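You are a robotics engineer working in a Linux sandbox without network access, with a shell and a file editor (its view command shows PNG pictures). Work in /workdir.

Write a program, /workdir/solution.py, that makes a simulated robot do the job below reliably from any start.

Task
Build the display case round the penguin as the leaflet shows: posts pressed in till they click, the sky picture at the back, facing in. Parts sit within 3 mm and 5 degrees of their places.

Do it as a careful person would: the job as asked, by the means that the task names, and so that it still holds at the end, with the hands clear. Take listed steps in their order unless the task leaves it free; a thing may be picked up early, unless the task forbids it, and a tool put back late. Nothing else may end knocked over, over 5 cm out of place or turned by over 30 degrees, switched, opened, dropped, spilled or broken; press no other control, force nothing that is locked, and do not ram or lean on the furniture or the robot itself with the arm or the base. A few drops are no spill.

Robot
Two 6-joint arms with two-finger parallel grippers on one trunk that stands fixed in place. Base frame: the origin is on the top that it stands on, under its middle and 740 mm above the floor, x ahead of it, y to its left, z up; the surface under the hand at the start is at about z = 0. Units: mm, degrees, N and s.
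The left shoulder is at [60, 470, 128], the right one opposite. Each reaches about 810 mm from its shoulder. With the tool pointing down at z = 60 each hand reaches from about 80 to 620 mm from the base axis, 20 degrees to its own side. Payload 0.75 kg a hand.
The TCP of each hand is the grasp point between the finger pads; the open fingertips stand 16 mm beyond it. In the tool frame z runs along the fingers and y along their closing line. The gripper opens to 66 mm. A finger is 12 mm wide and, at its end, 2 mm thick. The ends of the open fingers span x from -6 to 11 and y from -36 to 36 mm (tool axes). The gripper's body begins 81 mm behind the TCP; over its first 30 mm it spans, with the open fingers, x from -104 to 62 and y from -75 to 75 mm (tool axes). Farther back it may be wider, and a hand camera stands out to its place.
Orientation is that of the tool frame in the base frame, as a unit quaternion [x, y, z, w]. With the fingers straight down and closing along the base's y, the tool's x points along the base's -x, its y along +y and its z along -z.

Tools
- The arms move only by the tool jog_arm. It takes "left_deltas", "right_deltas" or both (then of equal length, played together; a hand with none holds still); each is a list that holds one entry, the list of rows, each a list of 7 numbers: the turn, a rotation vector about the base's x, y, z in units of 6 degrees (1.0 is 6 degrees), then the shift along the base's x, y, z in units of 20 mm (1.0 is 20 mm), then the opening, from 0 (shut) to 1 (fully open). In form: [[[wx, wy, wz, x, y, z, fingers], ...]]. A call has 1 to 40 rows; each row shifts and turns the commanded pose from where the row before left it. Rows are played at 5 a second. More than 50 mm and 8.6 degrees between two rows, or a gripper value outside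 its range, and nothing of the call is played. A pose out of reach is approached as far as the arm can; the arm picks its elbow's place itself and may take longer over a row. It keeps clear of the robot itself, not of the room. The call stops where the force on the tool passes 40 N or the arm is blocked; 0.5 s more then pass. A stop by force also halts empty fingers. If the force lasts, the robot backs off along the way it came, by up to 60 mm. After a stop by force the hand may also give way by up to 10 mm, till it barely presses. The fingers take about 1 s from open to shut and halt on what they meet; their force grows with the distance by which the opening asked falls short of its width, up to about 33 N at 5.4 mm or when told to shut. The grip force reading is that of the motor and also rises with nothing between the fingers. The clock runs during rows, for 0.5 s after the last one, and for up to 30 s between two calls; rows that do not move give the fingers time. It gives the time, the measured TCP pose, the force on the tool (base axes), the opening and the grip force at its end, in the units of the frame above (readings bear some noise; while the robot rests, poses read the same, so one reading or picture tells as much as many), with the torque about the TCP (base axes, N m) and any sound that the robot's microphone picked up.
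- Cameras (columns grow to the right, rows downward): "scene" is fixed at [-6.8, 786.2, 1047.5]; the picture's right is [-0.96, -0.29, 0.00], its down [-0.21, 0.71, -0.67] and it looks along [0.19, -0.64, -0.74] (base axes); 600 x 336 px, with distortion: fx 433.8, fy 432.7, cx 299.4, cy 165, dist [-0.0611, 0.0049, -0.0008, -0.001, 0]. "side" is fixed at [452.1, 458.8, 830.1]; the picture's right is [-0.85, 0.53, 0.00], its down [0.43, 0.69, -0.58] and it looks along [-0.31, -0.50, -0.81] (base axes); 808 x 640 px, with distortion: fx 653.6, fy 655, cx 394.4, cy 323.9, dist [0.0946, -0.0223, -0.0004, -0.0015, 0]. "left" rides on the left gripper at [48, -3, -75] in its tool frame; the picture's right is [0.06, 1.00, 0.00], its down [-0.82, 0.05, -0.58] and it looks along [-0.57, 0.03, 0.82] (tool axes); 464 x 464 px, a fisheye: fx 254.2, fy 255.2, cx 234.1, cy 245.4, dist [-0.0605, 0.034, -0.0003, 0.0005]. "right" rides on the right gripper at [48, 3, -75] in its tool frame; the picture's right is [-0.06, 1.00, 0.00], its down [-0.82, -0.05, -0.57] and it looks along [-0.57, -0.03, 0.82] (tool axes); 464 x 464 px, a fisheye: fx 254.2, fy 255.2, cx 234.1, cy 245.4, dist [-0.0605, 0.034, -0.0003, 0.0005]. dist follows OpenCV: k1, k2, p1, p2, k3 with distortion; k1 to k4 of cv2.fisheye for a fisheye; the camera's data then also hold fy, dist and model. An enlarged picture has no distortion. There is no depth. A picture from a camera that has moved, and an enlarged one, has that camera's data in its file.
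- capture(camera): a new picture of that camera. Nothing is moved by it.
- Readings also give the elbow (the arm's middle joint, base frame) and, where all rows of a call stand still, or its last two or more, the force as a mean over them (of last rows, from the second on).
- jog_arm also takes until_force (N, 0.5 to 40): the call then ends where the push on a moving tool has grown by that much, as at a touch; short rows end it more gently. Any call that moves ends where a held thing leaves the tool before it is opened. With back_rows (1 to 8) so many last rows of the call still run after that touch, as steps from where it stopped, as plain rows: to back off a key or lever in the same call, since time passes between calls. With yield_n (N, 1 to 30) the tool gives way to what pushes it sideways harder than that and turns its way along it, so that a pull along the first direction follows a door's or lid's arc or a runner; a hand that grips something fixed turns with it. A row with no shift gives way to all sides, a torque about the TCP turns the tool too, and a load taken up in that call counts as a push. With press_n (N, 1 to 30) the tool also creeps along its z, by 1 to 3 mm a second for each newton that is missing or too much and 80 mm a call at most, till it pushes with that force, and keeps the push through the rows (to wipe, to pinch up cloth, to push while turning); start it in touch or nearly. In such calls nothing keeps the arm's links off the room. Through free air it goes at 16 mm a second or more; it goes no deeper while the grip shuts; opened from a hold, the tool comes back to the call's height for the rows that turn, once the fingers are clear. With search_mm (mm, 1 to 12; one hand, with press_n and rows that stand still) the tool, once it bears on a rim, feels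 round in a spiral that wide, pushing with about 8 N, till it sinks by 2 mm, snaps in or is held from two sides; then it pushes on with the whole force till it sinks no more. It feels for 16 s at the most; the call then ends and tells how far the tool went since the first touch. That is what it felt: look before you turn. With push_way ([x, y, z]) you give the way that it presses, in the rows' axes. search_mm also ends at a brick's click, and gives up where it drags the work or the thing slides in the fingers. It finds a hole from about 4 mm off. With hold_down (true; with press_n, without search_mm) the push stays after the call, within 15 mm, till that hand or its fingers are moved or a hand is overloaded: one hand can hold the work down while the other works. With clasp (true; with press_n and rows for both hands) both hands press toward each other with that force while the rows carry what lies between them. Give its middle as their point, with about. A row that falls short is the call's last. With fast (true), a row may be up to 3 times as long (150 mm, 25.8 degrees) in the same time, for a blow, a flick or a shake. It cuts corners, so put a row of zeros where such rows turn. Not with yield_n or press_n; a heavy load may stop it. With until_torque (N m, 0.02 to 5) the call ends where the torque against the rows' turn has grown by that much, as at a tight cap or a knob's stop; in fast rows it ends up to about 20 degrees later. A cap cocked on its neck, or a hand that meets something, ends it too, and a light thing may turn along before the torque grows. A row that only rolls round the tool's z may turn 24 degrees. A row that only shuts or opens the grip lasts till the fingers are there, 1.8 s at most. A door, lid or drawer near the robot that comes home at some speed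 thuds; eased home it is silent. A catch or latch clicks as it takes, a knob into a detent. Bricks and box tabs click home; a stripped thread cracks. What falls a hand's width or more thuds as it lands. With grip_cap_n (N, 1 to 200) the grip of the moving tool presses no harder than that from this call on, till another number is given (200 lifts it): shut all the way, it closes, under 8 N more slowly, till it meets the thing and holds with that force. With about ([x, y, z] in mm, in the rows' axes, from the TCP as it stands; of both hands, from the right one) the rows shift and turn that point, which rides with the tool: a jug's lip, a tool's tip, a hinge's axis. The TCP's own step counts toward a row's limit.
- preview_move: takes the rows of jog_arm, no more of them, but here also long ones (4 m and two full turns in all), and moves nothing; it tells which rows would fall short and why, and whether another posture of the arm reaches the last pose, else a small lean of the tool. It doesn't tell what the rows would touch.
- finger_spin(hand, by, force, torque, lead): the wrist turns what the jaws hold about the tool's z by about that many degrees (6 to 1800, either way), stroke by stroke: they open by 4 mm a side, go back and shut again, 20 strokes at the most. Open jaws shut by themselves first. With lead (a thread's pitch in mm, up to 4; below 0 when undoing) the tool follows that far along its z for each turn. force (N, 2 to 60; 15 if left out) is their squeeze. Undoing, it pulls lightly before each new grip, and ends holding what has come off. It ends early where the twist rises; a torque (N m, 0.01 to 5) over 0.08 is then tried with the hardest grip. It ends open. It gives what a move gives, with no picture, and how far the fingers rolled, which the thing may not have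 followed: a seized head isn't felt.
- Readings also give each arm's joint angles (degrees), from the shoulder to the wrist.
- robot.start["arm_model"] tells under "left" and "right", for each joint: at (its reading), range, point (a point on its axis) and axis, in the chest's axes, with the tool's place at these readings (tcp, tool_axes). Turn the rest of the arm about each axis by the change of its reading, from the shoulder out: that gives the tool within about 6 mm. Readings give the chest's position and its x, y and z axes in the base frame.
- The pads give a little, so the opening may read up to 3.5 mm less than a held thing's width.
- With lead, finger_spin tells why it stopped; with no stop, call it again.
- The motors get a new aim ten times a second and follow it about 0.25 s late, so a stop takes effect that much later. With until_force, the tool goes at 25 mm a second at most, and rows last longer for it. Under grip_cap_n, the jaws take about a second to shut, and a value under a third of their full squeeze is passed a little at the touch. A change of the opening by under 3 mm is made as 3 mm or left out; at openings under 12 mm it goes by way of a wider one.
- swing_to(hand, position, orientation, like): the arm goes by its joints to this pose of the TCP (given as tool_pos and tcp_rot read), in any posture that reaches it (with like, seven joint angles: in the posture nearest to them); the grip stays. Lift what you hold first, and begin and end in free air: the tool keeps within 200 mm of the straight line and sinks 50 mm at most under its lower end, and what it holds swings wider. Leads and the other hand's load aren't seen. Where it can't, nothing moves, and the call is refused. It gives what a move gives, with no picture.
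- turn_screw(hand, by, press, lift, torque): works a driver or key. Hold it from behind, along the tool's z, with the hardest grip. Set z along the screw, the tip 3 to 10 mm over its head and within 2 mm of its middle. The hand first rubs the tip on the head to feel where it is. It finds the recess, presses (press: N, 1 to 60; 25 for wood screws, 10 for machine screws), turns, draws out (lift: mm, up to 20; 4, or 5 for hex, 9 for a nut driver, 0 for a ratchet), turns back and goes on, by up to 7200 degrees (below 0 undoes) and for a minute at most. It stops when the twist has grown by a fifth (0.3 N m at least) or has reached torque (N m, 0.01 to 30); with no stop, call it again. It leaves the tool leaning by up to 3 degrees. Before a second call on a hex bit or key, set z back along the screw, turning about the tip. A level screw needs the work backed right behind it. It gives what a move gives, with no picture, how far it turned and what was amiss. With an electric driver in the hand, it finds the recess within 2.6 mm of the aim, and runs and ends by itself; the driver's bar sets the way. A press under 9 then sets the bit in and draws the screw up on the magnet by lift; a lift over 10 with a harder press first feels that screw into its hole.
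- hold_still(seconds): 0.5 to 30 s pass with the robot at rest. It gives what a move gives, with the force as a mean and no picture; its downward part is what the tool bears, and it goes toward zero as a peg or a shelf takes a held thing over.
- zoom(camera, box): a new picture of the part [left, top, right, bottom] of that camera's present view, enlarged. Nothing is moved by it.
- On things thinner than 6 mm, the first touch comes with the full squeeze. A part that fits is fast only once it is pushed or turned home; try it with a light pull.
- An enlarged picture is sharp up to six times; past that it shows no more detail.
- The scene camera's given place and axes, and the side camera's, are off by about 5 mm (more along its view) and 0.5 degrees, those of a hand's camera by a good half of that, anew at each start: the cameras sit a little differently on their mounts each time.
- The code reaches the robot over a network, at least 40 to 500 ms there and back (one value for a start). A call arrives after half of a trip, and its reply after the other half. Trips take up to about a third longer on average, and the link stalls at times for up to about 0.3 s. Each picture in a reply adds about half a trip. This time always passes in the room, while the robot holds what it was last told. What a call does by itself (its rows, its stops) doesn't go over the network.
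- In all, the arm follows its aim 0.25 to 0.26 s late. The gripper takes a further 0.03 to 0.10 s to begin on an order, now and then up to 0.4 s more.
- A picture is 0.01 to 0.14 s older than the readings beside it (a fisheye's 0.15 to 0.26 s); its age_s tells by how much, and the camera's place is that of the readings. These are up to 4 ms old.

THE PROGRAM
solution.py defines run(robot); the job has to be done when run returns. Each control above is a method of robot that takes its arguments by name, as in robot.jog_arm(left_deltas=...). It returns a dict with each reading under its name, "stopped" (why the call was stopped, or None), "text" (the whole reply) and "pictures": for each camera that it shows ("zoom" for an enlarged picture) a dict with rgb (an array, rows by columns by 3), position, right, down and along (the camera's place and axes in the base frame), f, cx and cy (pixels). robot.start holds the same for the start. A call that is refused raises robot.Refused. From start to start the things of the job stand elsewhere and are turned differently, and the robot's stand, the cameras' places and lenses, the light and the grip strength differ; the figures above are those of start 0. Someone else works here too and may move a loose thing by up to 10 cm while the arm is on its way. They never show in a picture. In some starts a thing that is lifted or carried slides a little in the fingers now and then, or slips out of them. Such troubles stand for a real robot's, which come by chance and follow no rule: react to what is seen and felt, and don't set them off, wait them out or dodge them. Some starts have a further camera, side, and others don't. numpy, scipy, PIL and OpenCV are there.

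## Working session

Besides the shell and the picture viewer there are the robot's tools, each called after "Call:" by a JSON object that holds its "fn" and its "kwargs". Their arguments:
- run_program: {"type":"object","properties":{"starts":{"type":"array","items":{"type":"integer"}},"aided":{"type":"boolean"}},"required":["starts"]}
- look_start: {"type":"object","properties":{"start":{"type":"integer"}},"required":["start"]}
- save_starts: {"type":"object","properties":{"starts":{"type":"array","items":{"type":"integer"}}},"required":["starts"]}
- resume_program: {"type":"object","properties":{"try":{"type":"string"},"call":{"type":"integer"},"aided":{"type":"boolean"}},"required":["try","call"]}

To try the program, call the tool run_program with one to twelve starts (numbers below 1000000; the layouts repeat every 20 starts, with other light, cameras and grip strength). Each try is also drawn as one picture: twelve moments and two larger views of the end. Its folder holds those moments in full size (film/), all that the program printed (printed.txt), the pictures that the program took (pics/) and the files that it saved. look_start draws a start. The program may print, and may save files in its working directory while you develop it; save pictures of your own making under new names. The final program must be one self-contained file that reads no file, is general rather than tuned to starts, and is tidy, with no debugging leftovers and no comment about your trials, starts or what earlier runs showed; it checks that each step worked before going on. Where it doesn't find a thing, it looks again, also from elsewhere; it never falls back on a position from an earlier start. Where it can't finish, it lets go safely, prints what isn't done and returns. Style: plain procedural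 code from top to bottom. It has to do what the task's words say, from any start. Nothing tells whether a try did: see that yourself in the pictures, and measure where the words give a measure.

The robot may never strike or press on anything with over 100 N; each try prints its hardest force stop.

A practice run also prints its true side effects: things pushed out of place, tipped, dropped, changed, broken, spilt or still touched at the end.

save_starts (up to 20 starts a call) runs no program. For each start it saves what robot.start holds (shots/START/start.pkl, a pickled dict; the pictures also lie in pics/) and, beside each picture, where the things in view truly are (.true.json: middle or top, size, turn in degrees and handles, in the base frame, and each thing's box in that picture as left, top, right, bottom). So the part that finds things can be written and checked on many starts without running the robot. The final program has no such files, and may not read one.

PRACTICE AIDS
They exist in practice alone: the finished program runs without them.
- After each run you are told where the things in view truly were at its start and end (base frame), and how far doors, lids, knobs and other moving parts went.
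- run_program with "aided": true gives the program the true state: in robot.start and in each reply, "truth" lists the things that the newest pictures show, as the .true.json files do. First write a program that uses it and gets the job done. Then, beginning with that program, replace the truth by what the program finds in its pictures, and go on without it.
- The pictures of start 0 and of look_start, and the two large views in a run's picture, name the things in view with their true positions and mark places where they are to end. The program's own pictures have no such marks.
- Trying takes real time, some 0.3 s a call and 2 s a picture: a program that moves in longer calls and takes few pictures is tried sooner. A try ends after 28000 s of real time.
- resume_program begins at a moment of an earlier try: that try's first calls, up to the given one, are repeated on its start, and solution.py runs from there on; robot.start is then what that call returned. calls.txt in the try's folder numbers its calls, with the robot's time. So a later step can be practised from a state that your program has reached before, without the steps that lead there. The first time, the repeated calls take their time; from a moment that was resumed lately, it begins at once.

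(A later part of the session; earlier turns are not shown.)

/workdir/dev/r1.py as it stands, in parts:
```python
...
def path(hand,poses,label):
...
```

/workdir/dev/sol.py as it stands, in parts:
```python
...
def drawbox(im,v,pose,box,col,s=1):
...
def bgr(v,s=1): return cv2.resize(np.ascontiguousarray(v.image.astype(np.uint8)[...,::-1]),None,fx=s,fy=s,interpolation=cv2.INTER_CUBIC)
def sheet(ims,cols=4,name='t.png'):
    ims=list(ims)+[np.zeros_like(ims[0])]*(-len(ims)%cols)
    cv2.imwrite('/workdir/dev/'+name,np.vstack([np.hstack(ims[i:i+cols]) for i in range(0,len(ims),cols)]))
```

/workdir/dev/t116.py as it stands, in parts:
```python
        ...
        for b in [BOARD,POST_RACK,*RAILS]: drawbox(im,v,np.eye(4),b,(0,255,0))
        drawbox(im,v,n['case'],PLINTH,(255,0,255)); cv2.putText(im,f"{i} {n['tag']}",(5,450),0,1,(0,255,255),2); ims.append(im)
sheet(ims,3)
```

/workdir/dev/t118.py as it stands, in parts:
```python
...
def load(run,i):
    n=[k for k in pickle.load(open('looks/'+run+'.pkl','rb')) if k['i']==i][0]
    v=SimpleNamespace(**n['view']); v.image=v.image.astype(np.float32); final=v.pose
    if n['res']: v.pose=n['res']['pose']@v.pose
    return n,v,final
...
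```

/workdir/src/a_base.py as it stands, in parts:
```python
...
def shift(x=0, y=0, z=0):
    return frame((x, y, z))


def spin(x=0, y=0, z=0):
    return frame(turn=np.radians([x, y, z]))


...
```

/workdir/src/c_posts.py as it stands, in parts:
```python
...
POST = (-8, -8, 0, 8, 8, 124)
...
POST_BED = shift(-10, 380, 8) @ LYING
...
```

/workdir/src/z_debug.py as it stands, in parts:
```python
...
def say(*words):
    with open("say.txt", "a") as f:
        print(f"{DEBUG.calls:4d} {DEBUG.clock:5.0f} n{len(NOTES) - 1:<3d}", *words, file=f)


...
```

```bash
cd /workdir; dev/sp 053 | cut -c1-220
```

```text
== 713
31  n4 !! INJECT [4.39 12.24 0. 82.23 299.24 132.38]
43  n7 STRAY guess [153. 202. 31.]
49  n15 STRAY fit [-0. 0. 82.63 157.38 202.07 28.74] e 45 0.29
51  n17 FALLEN guess [0. 0. 78. 41.82 232.45 28. ] 0.9981339
57  n23 FALLEN fit [13.49 -10.26 -102.74 60.47 298.77 33.59] e 274 0.97
58  n24 FALLEN plan (np.float64(6.4), 30, 106)
78  n26 lying l 0.0 -0.1 -0.1 | -0.4 0.2 -0.4 F 0.7 0.2 2.4 w 38.2
101  n28 bed l -0.1 -0.1 0.0 | 0.2 -0.3 0.4 F 0.0 -0.1 1.4 w 15.1
123  n30 lying l -0.0 0.2 -0.1 | -0.4 0.1 -0.4 F 0.3 0.1 1.7 w 38.2
138  n37 post 0.88 [-0.13 0.23 -0.5 -0.48 0.75 0.94] e 88 0.90
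150  n42 post 0.86 [-0.02 0.19 -0.28 -0.42 0.65 0.81] e 90 0.92
175  n43 !! DONE
192  n45 !! INJECT [-0.95 12.97 0. 91.2 245.49 64.86]
205  n48 STRAY guess [93. 244. 17.]
211  n56 STRAY fit [-0. -0. 49.32 93.98 240.83 16.59] e 95 0.61
213  n58 FALLEN guess [0. 0. 40. 115.5 271.04 28. ] 0.2069294
215  n60 FALLEN guess [0. 0. 18. 146.26 263.8 28. ] 0.7960425
221  n66 FALLEN fit [9.92 1.26 -158.4 170.03 274.43 22.91] e 83 0.29
223  n68 FALLEN guess [0. 0. 74. 108.49 297.13 28. ] 0.9151225
229  n74 FALLEN fit [-0.71 2.18 75.91 76.49 172.35 30.95] e 107 0.38
231  n76 FALLEN guess [0. 0. 60. 125.72 292.75 28. ] 0.75330037
237  n82 FALLEN fit [1.91 -1.97 -121.29 155.44 339.97 23.29] e 91 0.32
282  n89 RETRY a post cannot be gripped
294  n92 STRAY guess [123. 160. 17.]
300  n100 STRAY fit [-0. -0. 63.54 124.14 162.02 19.68] e 62 0.40
302  n102 FALLEN guess [0. 0. 108. 112.52 192.9 28. ] 0.69673
308  n108 FALLEN fit [-0.61 -0.56 107.97 131.84 132.6 26.21] e 108 0.38
310  n110 FALLEN guess [0. 0. 148. 141.98 206.25 28. ] 0.7200461
316  n116 FALLEN fit [-3.53 -7.03 -30.61 121.77 208.01 26.55] e 98 0.38
318  n118 FALLEN guess [0. 0. 78. 111.31 213.08 28. ] 0.2004343
320  n120 FALLEN guess [0. 0. 90. 181.5 57. 28. ] 0.164576
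365  n127 RETRY a post cannot be gripped
372  n128 !! FAILED
== 715
31  n4 !! INJECT [-0.54 -12.99 0. 70.09 284.64 161. ]
32  n4 !! left thud None
43  n7 STRAY guess [-39. 271. 9.]
49  n15 STRAY fit [0. -0. 14.9 -39.89 272.34 6.3 ] e 72 0.46
51  n17 FALLEN guess [0. 0. 12. 4.05 283.61 28. ] 0.7833578
57  n23 FALLEN fit [0.2 -0.25 -167.86 49.77 292.53 24.34] e 258 0.91
58  n24 FALLEN plan (np.float64(0.0), 62, 90)
78  n26 lying l 0.0 0.2 -0.2 | -0.1 0.1 -1.2 F 0.3 -0.2 1.3 w 38.0
101  n28 bed l -0.0 0.0 0.3 | -0.5 0.5 0.5 F -0.6 -0.1 1.4 w 15.2
124  n30 lying l 0.2 -0.0 -0.0 | -0.0 0.0 0.1 F 0.9 -0.2 2.6 w 38.4
139  n37 post 0.85 [0.38 -0.13 -0.08 0.18 0.74 -0.38] e 91 0.93
147  n42 post 0.83 [0.45 -0.15 -0.09 0.28 0.67 -0.52] e 91 0.93
160  n43 !! DONE
177  n45 !! INJECT [5.87 -11.6 0. 23.36 136.88 161. ]
178  n45 !! left thud None
190  n48 STRAY guess [39. 187. 9.]
196  n56 STRAY fit [-0. 0. 16.46 39.83 184.81 10.16] e 66 0.42
198  n58 FALLEN guess [0. 0. 84. 46.4 205.29 28. ] 0.98844814
204  n64 FALLEN fit [-0.7 -0.65 83.93 38.8 137.12 17.27] e 240 0.85
205  n65 FALLEN plan (np.float64(175.20000000000002), 86, 66)
221  n67 lying l -0.2 0.0 0.3 | 0.6 0.1 13.4 F -6.8 9.9 22.9 w 36.0
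227  n67 RETRY a fallen post cannot be gripped
239  n70 STRAY guess [42. 190. 25.]
245  n78 STRAY fit [-0. 0. -12.43 50.51 185.73 24.72] e 94 0.60
247  n80 FALLEN guess [0. 0. 90. 52.5 204. 28. ] 0.9895184
253  n86 FALLEN fit [-0.77 -0.82 90.01 51.97 135.29 16.88] e 241 0.85
254  n87 FALLEN plan (np.float64(186.39999999999998), 94, 74)
270  n89 lying l -0.1 -0.2 0.1 | 0.4 0.2 12.1 F -4.9 5.8 17.0 w 36.8
276  n89 RETRY a fallen post cannot be gripped
283  n90 !! FAILED
== 716
31  n4 !! INJECT [8.67 -9.69 0. 89.24 289.16 155.3 ]
32  n4 !! left thud None
43  n7 STRAY guess [144. 4. 31.]
49  n15 STRAY fit [-0. -0. 34.55 135.2 6.9 36.36] e 51 0.33
51  n17 FALLEN guess [0. 0. 38. 24.86 243.2 28. ] 0.9889229
57  n23 FALLEN fit [14. -4.76 -143.7 80.07 281.49 37.01] e 277 0.98
58  n24 FALLEN plan (np.float64(3.2), 62, 74)
78  n26 lying l -0.1 0.1 0.0 | 0.1 0.1 -0.0 F 0.3 -0.6 2.8 w 38.1
101  n28 bed l -0.1 -0.0 0.2 | -0.2 -0.4 -0.4 F 0.6 -0.8 2.7 w 15.0
123  n30 lying l 0.2 -0.0 -0.1 | -0.2 0.2 0.1 F 0.0 0.7 0.8 w 38.1
138  n37 post 0.87 [0.42 0.4 -0.11 -0.74 -0.24 0.18] e 95 0.97
149  n42 post 0.84 [0.18 0.41 -0.12 -0.53 -0.31 0.04] e 91 0.93
172  n43 !! DONE
189  n45 !! INJECT [12.65 2.99 0. 7.05 93.12 161. ]
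190  n45 !! left thud None
202  n48 STRAY guess [144. 4. 31.]
208  n56 STRAY fit [-0. 0. 28.88 138.35 1.6 31.02] e 55 0.35
210  n58 FALLEN guess [0. 0. 62. -14.94 65.63 28. ] 0.4584658
216  n64 FALLEN fit [0.5 -0.87 -119.73 0.85 94.14 38.91] e 266 0.97
217  n65 FALLEN plan (np.float64(1.6), 46, 90)
238  n67 lying l -0.1 -0.2 -0.3 | 0.7 0.1 0.8 F -1.5 3.6 7.8 w 37.4
261  n69 bed l -0.2 0.1 0.2 | -0.4 -0.5 0.7 F 0.5 0.1 1.4 w 15.0
283  n71 lying l -0.1 0.2 -0.0 | -0.4 0.3 -0.1 F -0.3 0.1 1.4 w 38.1
298  n78 post 0.84 [-0.26 -0.06 -0.04 0.12 -0.77 1.36] e 98 1.00
308  n83 post 0.81 [-0.57 -0.01 -0.08 0.06 -0.83 1.3 ] e 96 0.98
335  n84 !! DONE
352  n86 !! INJECT [-10.53 7.62 0. 82.6 183.6 148.85]
365  n89 STRAY guess [144. 4. 31.]
371  n97 STRAY fit [0. 0. 46.16 139.61 2.78 32.86] e 60 0.38
373  n99 FALLEN guess [0. 0. 98. 71.26 265.75 28. ] 0.9994499
379  n105 FALLEN fit [-0.65 -0.63 97.88 80.14 198.12 33.11] e 275 0.98
380  n106 FALLEN plan (np.float64(0.0), 62, 90)
401  n108 lying l 0.1 -0.0 0.1 | -0.5 0.5 -0.9 F 1.3 -0.1 2.0 w 38.1
424  n110 bed l 0.0 0.0 -0.2 | 0.4 0.4 -0.6 F 1.1 0.0 1.7 w 15.0
446  n112 lying l 0.3 -0.1 -0.2 | 0.3 0.2 -0.1 F 0.4 -0.4 2.1 w 38.1
461  n119 post 0.86 [0.28 0.16 -0.02 -0.09 -0.34 -0.41] e 92 0.94
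472  n124 post 0.82 [0.07 0.16 -0.05 -0.05 -0.39 -0.53] e 86 0.88
495  n125 !! DONE
512  n127 !! INJECT [6.34 -11.35 0. 70.78 71.85 161. ]
513  n127 !! left thud None
525  n130 STRAY guess [153. -5. 25.]
531  n138 STRAY fit [0. -0. 74.34 168.42 -13.23 19.68] e 47 0.30
533  n140 FALLEN guess [0. 0. 172. 146.02 54.96 28. ] 0.931449
539  n146 FALLEN fit [-0.2 -0.05 -7.25 85.25 60.57 17.06] e 214 0.92
540  n147 FALLEN plan (np.float64(1.00818974961378), 54, 90)
559  n149 lying l 0.3 0.1 0.0 | 0.4 0.7 -0.7 F -2.6 2.4 0.4 w 38.1
582  n151 bed l 0.1 0.2 0.0 | -0.8 0.2 0.1 F -0.1 -0.9 1.7 w 15.0
604  n153 lying l 0.1 0.2 -0.2 | -1.2 0.6 -0.1 F -0.4 0.9 0.7 w 38.1
619  n160 post 0.76 [0.25 0.34 -0.11 -0.57 -0.3 0.64] e 95 0.97
627  n165 post 0.88 [0.05 0.3 -0.19 -0.48 -0.55 0.61] e 93 0.95
638  n166 !! DONE
== 718
30  n4 !! INJECT [-8.32 9.99 0. 70.36 288.86 124.03]
31  n4 !! left thud None
42  n7 STRAY guess [84. 289. 17.]
88  n15 RETRY a post cannot be gripped
100  n18 STRAY guess [84. 289. 17.]
145  n26 RETRY a post cannot be gripped
152  n27 !! FAILED
== 719
30  n4 !! INJECT [-2.63 12.73 0. 49.18 84.63 161. ]
31  n4 !! left thud None
42  n7 STRAY guess [159. 208. 31.]
48  n15 STRAY fit [-0. 0. 40.71 157.63 210.47 35.82] e 65 0.42
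50  n17 FALLEN guess [0. 0. 78. 43.42 23.55 28. ] 0.9415718
56  n23 FALLEN fit [-0.02 -0.69 -100.96 57.03 101.76 38.54] e 207 0.96
57  n24 FALLEN plan (np.float64(0.0), 62, 90)
77  n26 lying l -0.0 0.1 0.1 | -0.4 -0.3 0.0 F 0.9 0.0 2.3 w 38.2
98  n28 bed l -0.1 0.0 0.0 | 0.2 0.8 3.6 F -2.5 0.6 10.3 w 15.1
120  n30 lying l 0.2 0.0 0.2 | -0.4 0.1 -1.2 F 1.1 -0.4 1.7 w 38.2
126  n30 RETRY a fallen post cannot be gripped
138  n33 STRAY guess [156. 208. 25.]
144  n41 STRAY fit [0. -0. 48.98 155.17 212.1 26.09] e 62 0.40
146  n43 FALLEN guess [0. 0. 178. 124.22 427.82 28. ] 0.8798361
148  n43 LOST 0
151  n44 LOST 108
154  n45 LOST 108
156  n46 RETRY the left hand's camera does not see the board
162  n47 !! FAILED
== 721
31  n4 !! INJECT [11.47 -6.11 0. 61.52 216.73 161. ]
32  n4 !! left thud None
43  n7 STRAY guess [153. -2. 25.]
49  n15 STRAY fit [-0. 0. 30.08 155.08 -5.19 21.26] e 43 0.28
51  n17 FALLEN guess [0. 0. 36. 5.3 193.12 28. ] 0.5158639
57  n23 FALLEN fit [0.32 -0.82 -143.4 24.33 207.65 17.33] e 259 0.92
58  n24 FALLEN plan (np.float64(0.0), 62, 90)
79  n26 lying l -0.1 0.2 0.1 | -0.1 0.4 -0.5 F 1.2 0.1 1.8 w 38.0
103  n28 bed l -0.1 -0.0 -0.2 | -0.1 0.4 -0.5 F 0.5 0.2 5.4 w 15.2
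125  n30 lying l -0.1 0.3 0.1 | -1.1 -0.1 0.0 F -1.3 0.5 1.8 w 38.2
140  n37 post 0.87 [-0.25 -0.67 -0.14 1.03 0.55 1.56] e 91 0.93
151  n42 post 0.86 [-0.28 -0.59 -0.13 0.9 0.55 1.45] e 91 0.93
175  n43 !! DONE
193  n45 !! INJECT [-12.07 -4.83 0. 78.08 226. 96.9 ]
206  n48 STRAY guess [39. 250. 9.]
212  n56 STRAY fit [-0. 0. 19.2 42.64 249.15 16.26] e 42 0.27
214  n58 FALLEN guess [0. 0. 110. 28.41 303.68 28. ] 0.98670584
220  n64 FALLEN fit [7.31 10.6 109.63 52.29 234.46 17.03] e 194 0.69
222  n66 FALLEN guess [0. 0. 110. 28.41 303.68 28. ] 0.9500867
228  n72 FALLEN fit [13.73 20.36 108.49 49.07 239.41 19.7 ] e 265 0.94
229  n73 FALLEN plan (np.float64(1.6), 78, 90)
249  n75 lying l 0.0 -0.2 0.2 | -0.1 0.3 2.5 F -0.2 1.0 9.1 w 37.6
273  n77 bed l -0.0 0.3 -0.0 | -1.3 0.2 -0.1 F -2.9 0.0 6.4 w 15.2
295  n79 lying l 0.2 -0.2 0.2 | -0.6 0.3 -0.6 F 2.1 -0.1 1.2 w 38.2
310  n86 post 0.90 [0.01 -0.25 -0.15 0.51 2.53 -0.38] e 91 0.93
321  n91 post 0.87 [0.09 -0.23 0.01 0.44 2.52 -0.38] e 90 0.92
343  n92 !! DONE
361  n94 !! INJECT [12.96 -0.97 0. 81.99 168.43 143.9 ]
362  n94 !! left thud None
374  n97 STRAY guess [84. 151. 9.]
380  n105 STRAY fit [-0. 0. 2.55 85.55 150.06 8.22] e 59 0.38
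382  n107 FALLEN guess [0. 0. 88. -0.01 265.55 28. ] 0.3390422
384  n109 FALLEN guess [0. 0. 146. 149.87 120.53 28. ] 0.93189824
390  n115 FALLEN fit [1.14 3.9 -33.33 119.52 137.43 42.82] e 100 0.35
392  n117 FALLEN guess [0. 0. 90. 55.5 237. 28. ] 0.21151397
394  n119 FALLEN guess [0. 0. 176. -62.98 203.95 28. ] 0.29806784
441  n126 RETRY a post cannot be gripped
453  n129 STRAY guess [84. 151. 9.]
459  n137 STRAY fit [0. -0. 70.24 83.67 151.54 6.99] e 51 0.33
461  n139 FALLEN guess [0. 0. 88. 0.04 267.05 28. ] 0.31048974
463  n141 FALLEN guess [0. 0. 146. 149.03 119.29 28. ] 0.9049093
469  n147 FALLEN fit [0.84 0.09 -35.09 80.33 164.59 25.33] e 104 0.37
471  n149 FALLEN guess [0. 0. 90. 55.5 249. 28. ] 0.22758517
473  n151 FALLEN guess [0. 0. 178. -68.17 204.89 28. ] 0.2973594
518  n158 RETRY a post cannot be gripped
525  n159 !! FAILED
== 727
30  n4 !! INJECT [-7.46 10.65 0. 80.86 300.86 62.8 ]
42  n7 STRAY guess [69. 301. 31.]
48  n15 STRAY fit [-0. 0. 20.14 75.64 304.37 31.99] e 112 0.72
50  n17 FALLEN guess [0. 0. 76. 92.66 347.04 28. ] 0.6044307
56  n23 FALLEN fit [1.57 2.17 -102.33 96.79 365.19 20. ] e 61 0.22
58  n25 FALLEN guess [0. 0. 90. 195. 126. 28.] 0.15950097
60  n27 FALLEN guess [0. 0. 88. 191.12 194.34 28. ] 0.3293425
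62  n29 FALLEN guess [0. 0. 88. 182.29 -15.48 28. ] 0.18302938
89  n39 post 0.48 [3.61 -0.49 0.39 1.19 15.83 8.67] e 60 0.62
89  n40 NOT SEEN
95  n44 post 0.49 [1.15 -0.13 0.02 0.93 12.67 5.56] e 53 0.54
95  n45 NOT SEEN
101  n49 post 0.47 [1.22 -1. 0.27 1.55 10.99 2.75] e 52 0.53
101  n50 NOT SEEN
107  n54 post 0.47 [0.44 -0.32 -0.01 1.17 12.5 4.44] e 56 0.57
107  n55 NOT SEEN
108  n55 RETRY a post does not click into its socket
124  n63 post 0.49 [2.75 -0.44 0.45 1.37 14.75 6.57] e 56 0.57
124  n64 NOT SEEN
130  n68 post 0.44 [2.38 0.35 0.32 0.57 11.8 8.1 ] e 48 0.49
130  n69 NOT SEEN
136  n73 post 0.47 [-0.38 -0.17 0.14 0.92 10.73 5.77] e 54 0.55
136  n74 NOT SEEN
142  n78 post 0.47 [1.52 -0.46 0.14 1.45 13.06 4.39] e 66 0.67
158  n83 post 0.48 [1.89 -0.98 -0.04 1.31 17.64 5.38] e 76 0.78
179  n84 NOT IN
179  n84 RETRY a post does not click into its socket
185  n85 !! FAILED
== 728
31  n4 !! INJECT [-12.89 1.66 0. 78.14 163.98 161. ]
32  n4 !! left thud None
43  n7 STRAY guess [81. 103. 17.]
49  n15 STRAY fit [0. -0. 22.6 84.79 100.92 10.28] e 50 0.32
51  n17 FALLEN guess [0. 0. 140. 149.62 124.95 28. ] 0.7728754
57  n23 FALLEN fit [-4.94 12.3 -39.06 104.07 162.87 32.48] e 267 0.95
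58  n24 FALLEN plan (np.float64(0.8), 70, 90)
76  n26 lying l -0.3 -0.4 -0.7 | 0.5 -1.5 4.2 F -2.1 0.9 6.4 w 38.1
98  n28 bed l -0.2 0.1 -0.1 | 0.5 0.2 3.5 F -1.7 -0.9 9.6 w 14.8
120  n30 lying l 0.0 0.4 -0.0 | -1.5 0.4 -0.8 F -1.7 -0.3 -0.3 w 37.8
135  n37 post 0.87 [-0.52 0.48 -0.26 -0.93 0.9 3.31] e 91 0.93
145  n42 post 0.82 [-0.19 0.3 -0.39 -0.82 0.69 3.17] e 90 0.92
169  n43 !! DONE
186  n45 !! INJECT [10.7 -7.39 0. 56.81 198.01 161. ]
187  n45 !! left thud None
199  n48 STRAY guess [48. 157. 9.]
205  n56 STRAY fit [0. 0. 17.64 45.26 158.94 13.53] e 47 0.30
207  n58 FALLEN guess [0. 0. 120. 44.44 145.03 28. ] 0.8783357
213  n64 FALLEN fit [0.28 1.48 121.9 78.17 97.93 33.31] e 143 0.51
215  n66 FALLEN guess [0. 0. 142. 37.09 173.87 28. ] 0.6920606
221  n72 FALLEN fit [-16.15 -1.38 143.11 122.71 110.61 56.29] e 178 0.63
223  n74 FALLEN guess [0. 0. 140. 61.94 153.48 28. ] 0.6524227
229  n80 FALLEN fit [-11.88 8.38 138.45 88.34 128.37 47.37] e 134 0.48
231  n82 FALLEN guess [0. 0. 166. 48.02 180.39 28. ] 0.5284613
237  n88 FALLEN fit [2.02 -2.91 167.13 100.45 167.23 15.68] e 111 0.39
282  n95 RETRY a post cannot be gripped
294  n98 STRAY guess [51. 157. 9.]
300  n106 STRAY fit [0. 0. 43.9 53.83 157.52 7.62] e 49 0.31
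302  n108 FALLEN guess [0. 0. 118. 45.92 141.56 28. ] 0.88969743
308  n114 FALLEN fit [-1.09 3.62 -57.87 15.16 194.07 23.01] e 137 0.49
310  n116 FALLEN guess [0. 0. 142. 37.09 173.87 28. ] 0.68359196
316  n122 FALLEN fit [-7.09 5.52 139.65 121.09 105.65 33.67] e 142 0.50
318  n124 FALLEN guess [0. 0. 142. 63.09 153.55 28. ] 0.6492848
324  n130 FALLEN fit [-1.37 2.03 141.27 111.09 114.7 28.05] e 133 0.47
326  n132 FALLEN guess [0. 0. 164. 48.83 181.6 28. ] 0.522721
332  n138 FALLEN fit [-2.33 0.93 -16.35 6.96 188.67 29.54] e 104 0.37
378  n145 RETRY a post cannot be gripped
385  n146 !! FAILED
```

```bash
cd /workdir; ls runs/053_start718 runs/053_start718/pics | head -60; cat src/z_debug.py | head -70; cat dev/t132.py; cat dev/t133.py
```

```text
runs/053_start718:
calls.txt
film
film.png
notes.pkl
pics
printed.txt
say.txt
solution.py

runs/053_start718/pics:
000_left.json
000_left.png
000_right.json
000_right.png
000_scene.json
000_scene.png
000_side.json
000_side.png
002_left.json
002_left.png
003_left.json
003_left.png
006_right.json
006_right.png
007_right.json
007_right.png
016_left.json
016_left.png
018_left.json
018_left.png
022_left.json
022_left.png
046_left.json
046_left.png
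049_left.json
049_left.png
052_left.json
052_left.png
054_left.json
054_left.png
058_left.json
058_left.png
074_left.json
074_left.png
077_left.json
077_left.png
092_left.json
092_left.png
096_left.json
096_left.png
116_left.json
116_left.png
120_left.json
120_left.png
122_left.json
122_left.png
125_left.json
125_left.png
128_left.json


import pickle
np.set_printoptions(precision=2, suppress=True, linewidth=200)
NOTES = []
DEG = np.array([57.296] * 3 + [1] * 3)
DEBUG = SimpleNamespace(calls=0, clock=0.0, hands={})


class Counted:
    def __init__(self, robot):
        self.inner = robot

    def __getattr__(self, name):
        thing = getattr(self.inner, name)
        if name in ("start", "Refused"):
            return thing

        def call(**arguments):
            DEBUG.calls += 1
            return thing(**arguments)
        return call


def record(hand, reply):
    DEBUG.clock = reply["clock"]
    DEBUG.hands[hand.name] = hand
    hand.reply = {k: v for k, v in reply.items() if k not in ("pictures", "truth")}
    if reply.get("heard") or reply.get("stopped"):
        say("   !!", hand.name, reply.get("heard"), reply.get("stopped"))


def note(tag, hand, view=None, result=None, **more):
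    entry = dict(tag=tag, hand=hand.name, clock=DEBUG.clock, call=DEBUG.calls, pose=tool_of(hand), mount=hand.mount,
                 width=hand.width, held=hand.held, case=hand.kit.case, **more)
    if view is not None:
        entry["view"] = {**vars(view), "image": view.image.astype(np.uint8)}
    if result is not None:
        entry["result"] = {k: v for k, v in vars(result).items() if k != "found"}
    NOTES.append(entry)


def say(*words):
    with open("say.txt", "a") as f:
        print(f"{DEBUG.calls:4d} {DEBUG.clock:5.0f} n{len(NOTES) - 1:<3d}", *words, file=f)


def trace(tag, hand, goal, point=(0, 0, 0), *more):
    e = -gap(goal @ shift(*point), pose_of(hand) @ shift(*point)) * DEG
    say(f"  {tag:6}", hand.name[0], " ".join(f"{x:.1f}" for x in e[:3]), "|", " ".join(f"{x:.1f}" for x in e[3:]), "F", *hand.force,
        *(["w", hand.width] if tag != "glide" else []), *[np.round(m, 1) for m in more])


def tell(tag, result, reference):
    say(tag, gap(result.pose, reference) * DEG, f"e {result.edges} {result.edge_share:.2f}")


plain_run = run


def run(robot):
    try:
        plain_run(Counted(robot))
    finally:
        pickle.dump(dict(notes=NOTES), open("notes.pkl", "wb"))


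def extra(kit, views):
    pass
exec(open('/workdir/dev/sol.py').read())
ims=[]
for D in sorted(glob.glob('/workdir/runs/'+sys.argv[1]+'*')):
    N=pickle.load(open(D+'/notes.pkl','rb'))['notes']
    for n in [n for n in N if n['tag']=='fallen_wide'][:int(sys.argv[2])]:
        v=SimpleNamespace(**{**n['view'],'image':n['view']['image'].astype('f')})
        g,s=groove_guess(v,n['others']); print(D[-3:],gap(g,np.eye(4))[2:]*DEG[2:],round(float(s),2))
        im=bgr(v); drawbox(im,v,g,(-55,-8,0,55,8,0),(0,0,255)); cv2.putText(im,f'{D[-3:]} {s:.2f}',(5,20),0,.6,(0,255,255),2); ims.append(im)
sheet(ims,4)
exec(open('/workdir/dev/sol.py').read())
def cases(pats):
    for pat in pats:
      for D in sorted(glob.glob('/workdir/runs/'+pat+'*')):
        N=pickle.load(open(D+'/notes.pkl','rb'))['notes']
        C=[n for n in N if n['tag']=='fallen_close']
        for a,b in zip(C[::2],C[1::2]):
            t=[n for n in N if n['tag']=='fallen_truth' and n['call']>=b['call']]
            vs=[SimpleNamespace(**{**n['view'],'image':n['view']['image'].astype('f')}) for n in (a,b)]
            yield D[-12:],vs,a['groove'],a['eye'],(t[0] if t else None)
if __name__=='__main__':
    ims=[]
    for name,vs,g,eye,t in cases(['052']):
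        for v in vs:
            im=bgr(v); 
            if t and t['found'] is not None: drawbox(im,v,t['found'],(-8,-8,0,8,8,124),(0,0,255)); drawbox(im,v,t['found'],(-3,-3,124,3,3,131),(0,255,0))
            im=cv2.resize(im,(400,400)); cv2.putText(im,name,(5,20),0,.6,(0,255,255),2); ims.append(im)
    sheet(ims,4)
```

View /workdir/runs/053_start718/film.png

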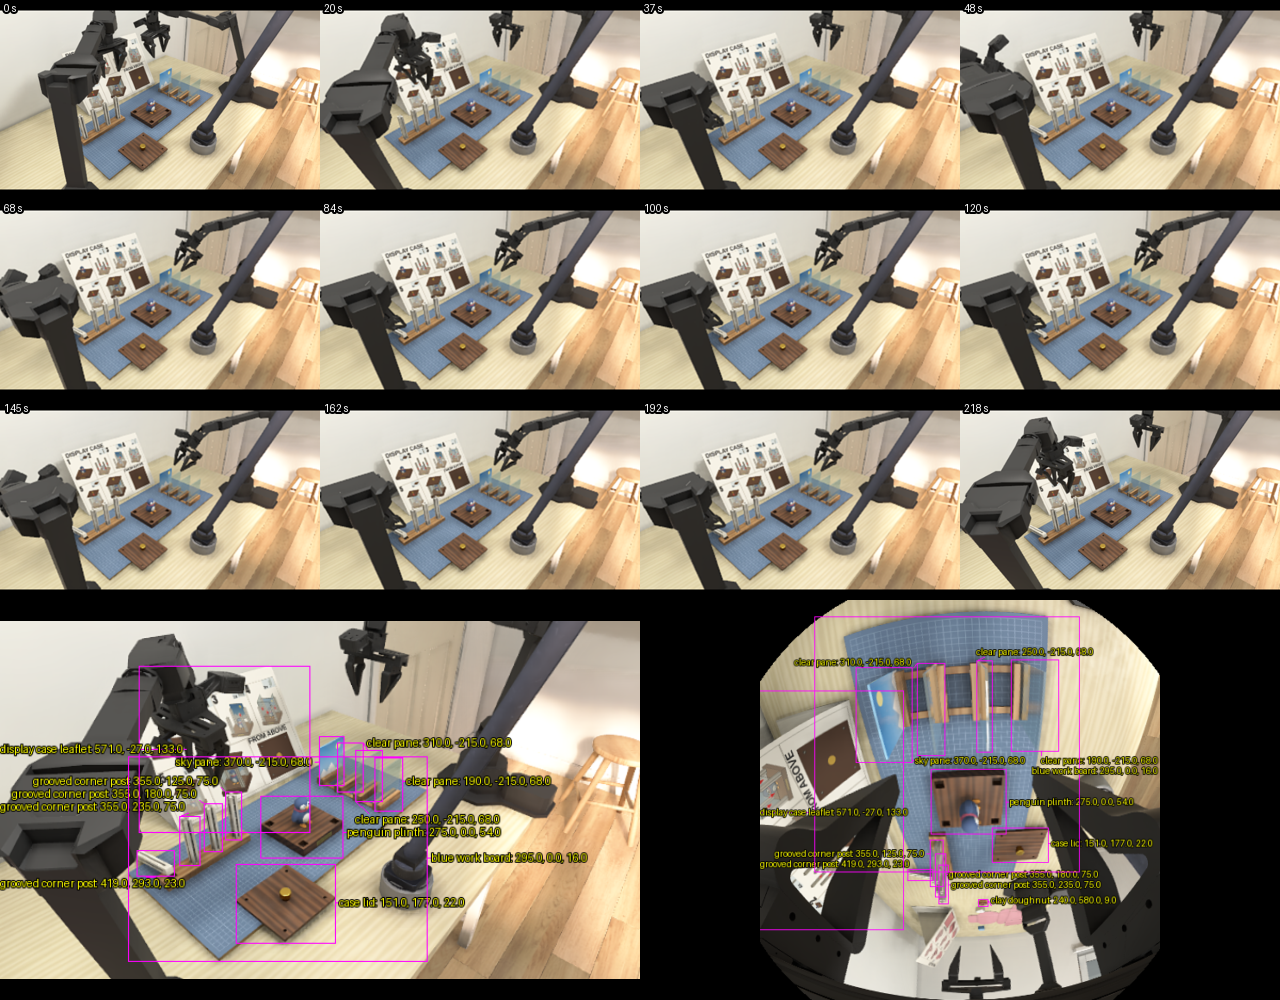

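View /workdir/runs/053_start719/film.png

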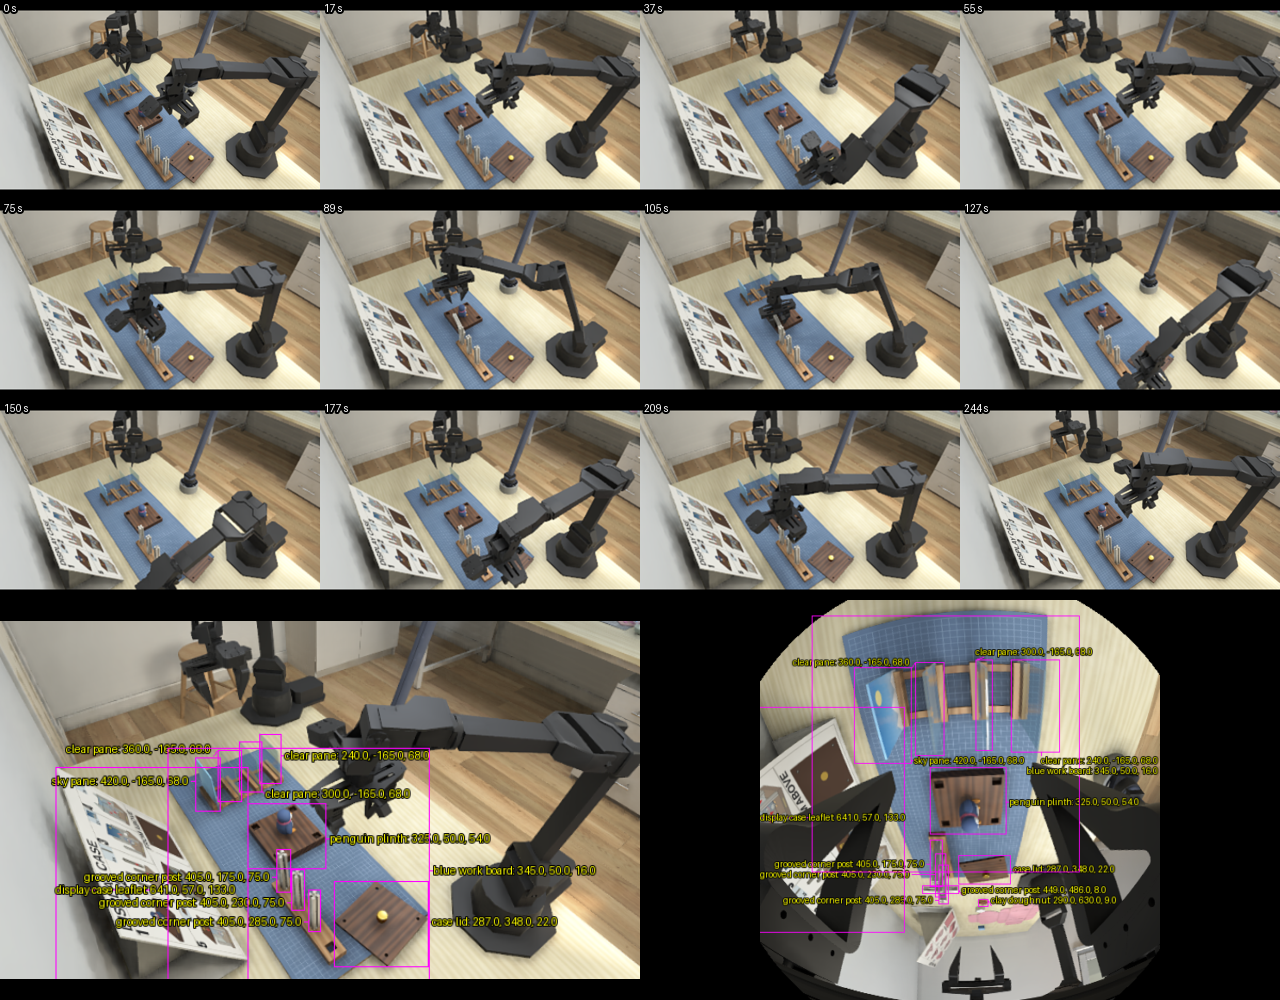

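```bash
cd /workdir; sed -n '/FALLEN plan/,/FAILED/p' runs/053_start719/say.txt | cut -c1-150 | head -70; grep -n -A3 "TRUTH" runs/053_start719/say.txt | cut -c1-600
```

```text
  57    81 n24  FALLEN plan (np.float64(0.0), 62, 90)
  64    92 n26    glide  l 0.1 -0.1 -0.3 | -1.5 -0.9 63.7 F 0.2 -0.8 1.5 2.9
  65    93 n26    glide  l -0.1 -0.3 -0.2 | -1.3 -0.7 59.6 F 0.0 -0.5 1.9 4.7
  66    94 n26    glide  l -0.2 -0.4 -0.2 | -1.1 -0.1 53.6 F -0.5 -0.6 1.3 4.8
  67    95 n26    glide  l -0.2 -0.2 -0.1 | 0.1 -0.3 47.0 F 0.1 0.3 2.0 4.2
  68    96 n26    glide  l 0.0 0.2 -0.7 | 0.2 0.6 40.9 F -0.4 0.9 1.5 4.1
  69    97 n26    glide  l 0.0 0.2 -0.6 | 0.7 0.3 35.2 F 1.0 1.2 1.6 4.3
  70    98 n26    glide  l -0.0 -0.0 0.0 | 0.3 0.6 28.8 F 0.6 0.1 1.5 4.0
  71   100 n26    glide  l -0.1 0.0 0.1 | 0.0 0.6 22.8 F 1.1 0.0 1.1 3.9
  72   100 n26    glide  l -0.1 0.0 -0.0 | -0.1 0.8 16.9 F 1.3 -0.5 2.9 4.1
  73   102 n26    glide  l -0.1 0.0 0.0 | 0.6 0.3 11.3 F 0.7 0.4 1.8 4.4
  74   103 n26    glide  l -0.1 0.2 0.1 | 0.8 0.0 5.6 F -0.3 -0.2 1.8 3.8
  75   104 n26    glide  l -0.1 0.2 0.1 | 0.5 0.2 2.6 F 1.0 0.3 1.8 3.4
  76   105 n26    glide  l -0.0 0.2 0.1 | -0.5 -0.4 1.1 F 0.3 0.3 0.7 3.0
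  77   106 n26    glide  l -0.0 0.1 0.1 | -0.4 -0.3 0.0 F 0.9 0.0 2.3 3.1
  77   106 n26    lying  l -0.0 0.1 0.1 | -0.4 -0.3 0.0 F 0.9 0.0 2.3 w 38.2
  87   125 n28    glide  l -0.4 0.3 0.1 | -3.7 2.2 60.6 F -1.1 0.6 1.8 0
  88   126 n28    glide  l -0.5 0.3 0.1 | -0.5 0.7 54.1 F -0.8 0.1 1.0 0
  89   127 n28    glide  l -0.6 0.2 0.1 | 1.3 0.3 49.7 F 1.3 -0.3 1.0 1.7
  90   128 n28    glide  l -0.2 0.3 -0.4 | 0.7 -0.9 43.4 F 0.0 -0.1 0.8 1.3
  91   129 n28    glide  l -0.1 0.3 -0.3 | -0.1 -0.7 37.5 F 1.0 -0.8 0.9 1.4
  92   130 n28    glide  l -0.1 0.3 -0.3 | -0.3 -0.4 31.1 F 1.4 0.5 2.7 1.0
  93   131 n28    glide  l -0.1 0.3 -0.2 | 0.6 -0.8 24.9 F 1.0 0.1 2.0 0.9
  94   132 n28    glide  l -0.2 0.2 -0.2 | 1.0 -0.4 18.7 F 0.5 -1.3 1.8 0.6
  95   134 n28    glide  l -0.1 0.2 -0.2 | -0.4 0.5 12.2 F 0.1 0.3 2.8 0.2
  96   134 n28    glide  l -0.1 0.2 -0.1 | -0.2 0.9 7.1 F 0.2 0.0 2.5 0.5
  97   136 n28    glide  l -0.1 0.0 0.0 | -0.2 0.9 5.5 F -0.2 -0.2 7.2 2.1
  98   137 n28    glide  l -0.1 0.0 0.0 | 0.2 0.8 3.5 F -2.5 0.6 10.3 2.6
  98   137 n28    bed    l -0.1 0.0 0.0 | 0.2 0.8 3.6 F -2.5 0.6 10.3 w 15.1
 107   150 n30    glide  l 0.6 0.5 0.1 | -1.5 0.6 62.8 F -1.8 -0.6 0.8 0
 108   152 n30    glide  l 0.1 0.2 0.2 | -0.3 0.6 57.4 F 0.3 -0.3 1.6 0.7
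 109   153 n30    glide  l 0.1 0.0 0.2 | 0.2 0.8 51.8 F 0.0 -0.4 1.2 1.0
 110   154 n30    glide  l 0.1 0.0 -0.0 | -0.2 0.6 44.9 F 0.1 -0.6 1.6 0.1
 111   155 n30    glide  l 0.1 0.1 0.0 | -0.2 0.6 39.0 F -0.2 0.7 1.5 0.2
 112   156 n30    glide  l 0.1 0.0 0.1 | 0.3 0.3 33.8 F 0.8 0.9 1.5 1.0
 113   157 n30    glide  l 0.1 -0.1 0.1 | 0.3 0.2 28.0 F 0.6 -0.2 1.4 1.3
 114   158 n30    glide  l 0.1 0.0 0.1 | -0.3 0.4 21.4 F 1.1 -0.2 1.2 0.6
 115   159 n30    glide  l 0.2 -0.1 0.2 | 0.1 0.3 15.3 F 0.0 0.3 2.5 0.5
 116   160 n30    glide  l 0.2 -0.1 0.1 | -0.4 0.0 9.2 F 0.1 -0.1 1.4 0.5
 117   161 n30    glide  l 0.2 0.0 0.2 | -0.2 0.0 4.6 F 0.0 0.4 2.0 0
 118   162 n30    glide  l 0.2 0.0 0.2 | 0.1 0.0 1.9 F 0.3 0.7 2.3 0
 119   163 n30    glide  l 0.2 0.1 0.2 | 0.0 0.0 0.9 F -1.2 0.5 1.8 0.2
 120   164 n30    glide  l 0.2 0.0 0.2 | -0.4 0.1 -1.2 F 1.1 -0.4 1.7 0
 120   164 n30    lying  l 0.2 0.0 0.2 | -0.4 0.1 -1.2 F 1.1 -0.4 1.7 w 38.2
 126   177 n30  RETRY a fallen post cannot be gripped
 133   190 n31  case [ 0.    0.   -0.01  0.08 -0.17 -0.  ] e 59 0.95
 133   190 n31  POST [ 52. -52.]
 138   198 n33  STRAY guess [156. 208.  25.]
 144   204 n41  STRAY fit [  0.    -0.    48.98 155.17 212.1   26.09] e 62 0.40
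 146   209 n43  FALLEN guess [  0.     0.   178.   124.22 427.82  28.  ] 0.8798361
 148   213 n43  LOST 0
 151   217 n44  LOST 108
 154   222 n45  LOST 108
 156   227 n46  RETRY the left hand's camera does not see the board
 162   237 n47  case [ 0.    0.    0.11  0.05  0.2  -0.  ] e 60 0.97
 162   237 n47     !! FAILED
20:  57    81 n23     !! TRUTH [323.92  43.56] [{'centre': [370.0, 87.0, 39.0], 'size': [16.0, 16.0, 131.0], 'yaw': 89.0, 'tilt': 90, 'foot_top_z': [31.0, 47.0]}, {'centre': [405.0, 285.0, 75.0], 'size': [16.0, 16.0, 131.0], 'yaw': -90.0, 'tilt': 0, 'foot_top_z': [9.0, 140.0]}, {'centre': [405.0, 230.0, 75.0], 'size': [16.0, 16.0, 131.0], 'yaw': -90.0, 'tilt': 0, 'foot_top_z': [9.0, 140.0]}, {'centre': [405.0, 175.0, 75.0], 'size': [16.0, 16.0, 131.0], 'yaw': -90.0, 'tilt': 0, 'foot_top_z': [9.0, 140.0]}]
21-  57    81 n23     !! FOUND (array([44.48, 36.97, 39.  ]), array([-0.19, -0.98,  0.01]))
22-  57    81 n24  FALLEN plan (np.float64(0.0), 62, 90)
23-  64    92 n26    glide  l 0.1 -0.1 -0.3 | -1.5 -0.9 63.7 F 0.2 -0.8 1.5 2.9
```

```bash
cd /workdir; cat dev/sol.py | head -40; cat > dev/t135.py <<'E'
exec(open('/workdir/dev/sol.py').read())
D=sys.argv[1]; N=pickle.load(open('/workdir/runs/'+D+'/notes.pkl','rb'))['notes']
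ims=[]
for i in map(int,sys.argv[2:]):
    n=N[i]
    if 'view' not in n: continue
    v=SimpleNamespace(**{**n['view'],'image':n['view']['image'].astype('f')})
    im=bgr(v); drawbox(im,v,POST_BED,(-8,-8,0,8,8,124),(0,0,255)); im=cv2.resize(im,(464,464)); cv2.putText(im,f"{i} {n['tag']}",(5,20),0,.6,(0,255,255),2); ims.append(im)
sheet(ims,3)
E
python3 dev/t135.py 053_start719 26 27 28 29 30 42
```

```text
import glob,json,sys,os,pickle
from PIL import Image
src=''.join(open('/workdir/src/'+f).read() for f in 'a_base.py b_arm.py c_posts.py d_panes.py e_lid.py f_job.py'.split())
exec(src)
tell=say=note=trace=record=lambda *a,**k:0
np.set_printoptions(precision=2, suppress=True, linewidth=200)
DEG=np.array([57.296]*3+[1]*3)
def getpic(f,P=np.eye(4)):
    p=json.load(open(f[:-4]+'.json')); p['rgb']=np.array(Image.open(f).convert('RGB')); v=make_view(p); v.pose=inverse(P)@v.pose; return v
def board_origin(D):
    for f in sorted(glob.glob(D+'/pics/*_left.png'))[1:4]:
        v=getpic(f,shift(300)); b=find_board(v,np.eye(4),108)
        if b is not None:
            x,y,_=v.pose[:3,3]-(inverse(b.pose)@v.pose)[:3,3]
            return shift(275+50*round((x+25)/50),50*round(y/50))
def drawbox(im,v,pose,box,col,s=1):
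    c=np.array(box,float).reshape(2,3)
    for a in range(3):
        i,j=(a+1)%3,(a+2)%3
        for p in (0,1):
            for q in (0,1):
                A=c[0].copy();A[i]=c[p,i];A[j]=c[q,j];B=A.copy();B[a]=c[1,a]
                px=(pixels_of(v,apply(pose,np.linspace(A,B,12)))+.5)*s-.5
                cv2.polylines(im,[(px*8).astype(np.int32)],False,col,1,cv2.LINE_AA,3)
def bgr(v,s=1): return cv2.resize(np.ascontiguousarray(v.image.astype(np.uint8)[...,::-1]),None,fx=s,fy=s,interpolation=cv2.INTER_CUBIC)
def sheet(ims,cols=4,name='t.png'):
    ims=list(ims)+[np.zeros_like(ims[0])]*(-len(ims)%cols)
    cv2.imwrite('/workdir/dev/'+name,np.vstack([np.hstack(ims[i:i+cols]) for i in range(0,len(ims),cols)]))
```

View /workdir/dev/t.png

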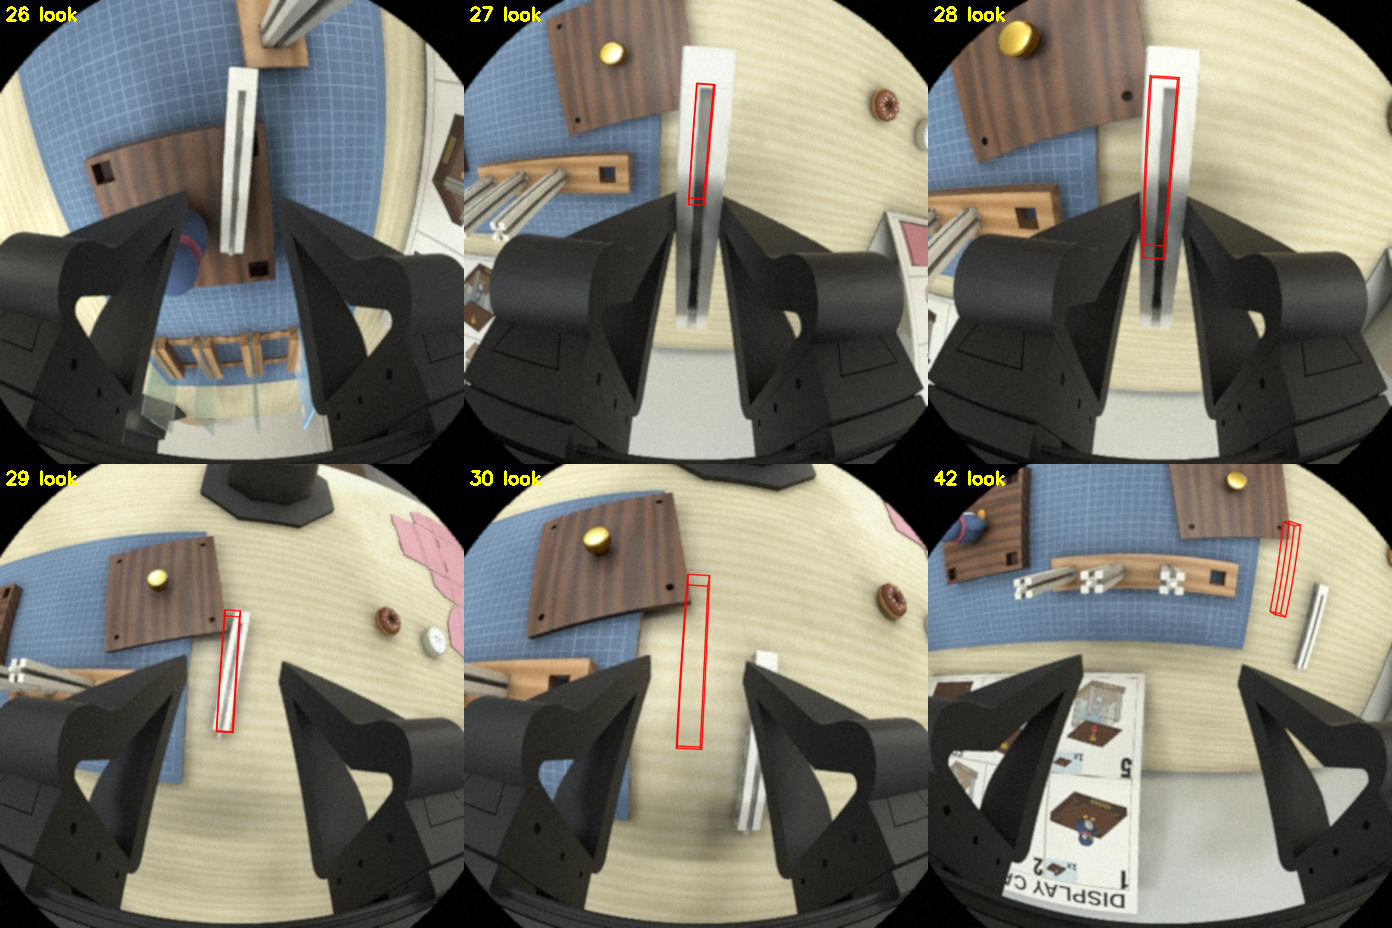

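```bash
cd /workdir; cat > dev/t136.py <<'E'
exec(open('/workdir/dev/sol.py').read())
ims=[]
for D in sorted(glob.glob('/workdir/runs/04[5-9]*')+glob.glob('/workdir/runs/05[0-3]*')):
    if not os.path.exists(D+'/say.txt'): continue
    for l in open(D+'/say.txt'):
        if 'STRAY fit' in l and float(l.split()[-1])>0.55: print(D[-12:],' '.join(l.split()[2:]))
N=pickle.load(open('/workdir/runs/053_start727/notes.pkl','rb'))['notes']
for n in [n for n in N if n['tag'] in('stray2','stray3')][:2]:
    v=SimpleNamespace(**{**n['view'],'image':n['view']['image'].astype('f')})
    im=bgr(v); drawbox(im,v,shift(75.64,304.37,31.99)@spin(z=20.14),POST,(0,0,255)); ims.append(cv2.resize(im,(500,500)))
sheet(ims,2)
E
python3 dev/t136.py
```

```text
045_start628 n97 STRAY fit [ 0. 0. 90.1 -111.03 -40.62 8.14] e 145 0.70
046_start627 n178 STRAY fit [ 0.01 0. 24.77 -192.37 -181.8 0.26] e 272 0.71
046_start628 n81 STRAY fit [ -0. -0. 93.5 -194.76 -257.34 1.03] e 224 0.65
046_start636 n81 STRAY fit [ 0. 0. 73.53 119.4 12.45 9.38] e 325 0.88
046_start636 n125 STRAY fit [ -0. -0. 173.43 118.54 -15.45 8.49] e 205 0.63
046_start636 n220 STRAY fit [ 0. -0. 89.78 119.35 -21.38 9.25] e 321 0.90
049_start616 n6 STRAY fit [ 0. 0. 55.9 120.7 20.42 9.4 ] e 237 0.75
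053_start713 n56 STRAY fit [ -0. -0. 49.32 93.98 240.83 16.59] e 95 0.61
053_start715 n78 STRAY fit [ -0. 0. -12.43 50.51 185.73 24.72] e 94 0.60
053_start727 n15 STRAY fit [ -0. 0. 20.14 75.64 304.37 31.99] e 112 0.72
```

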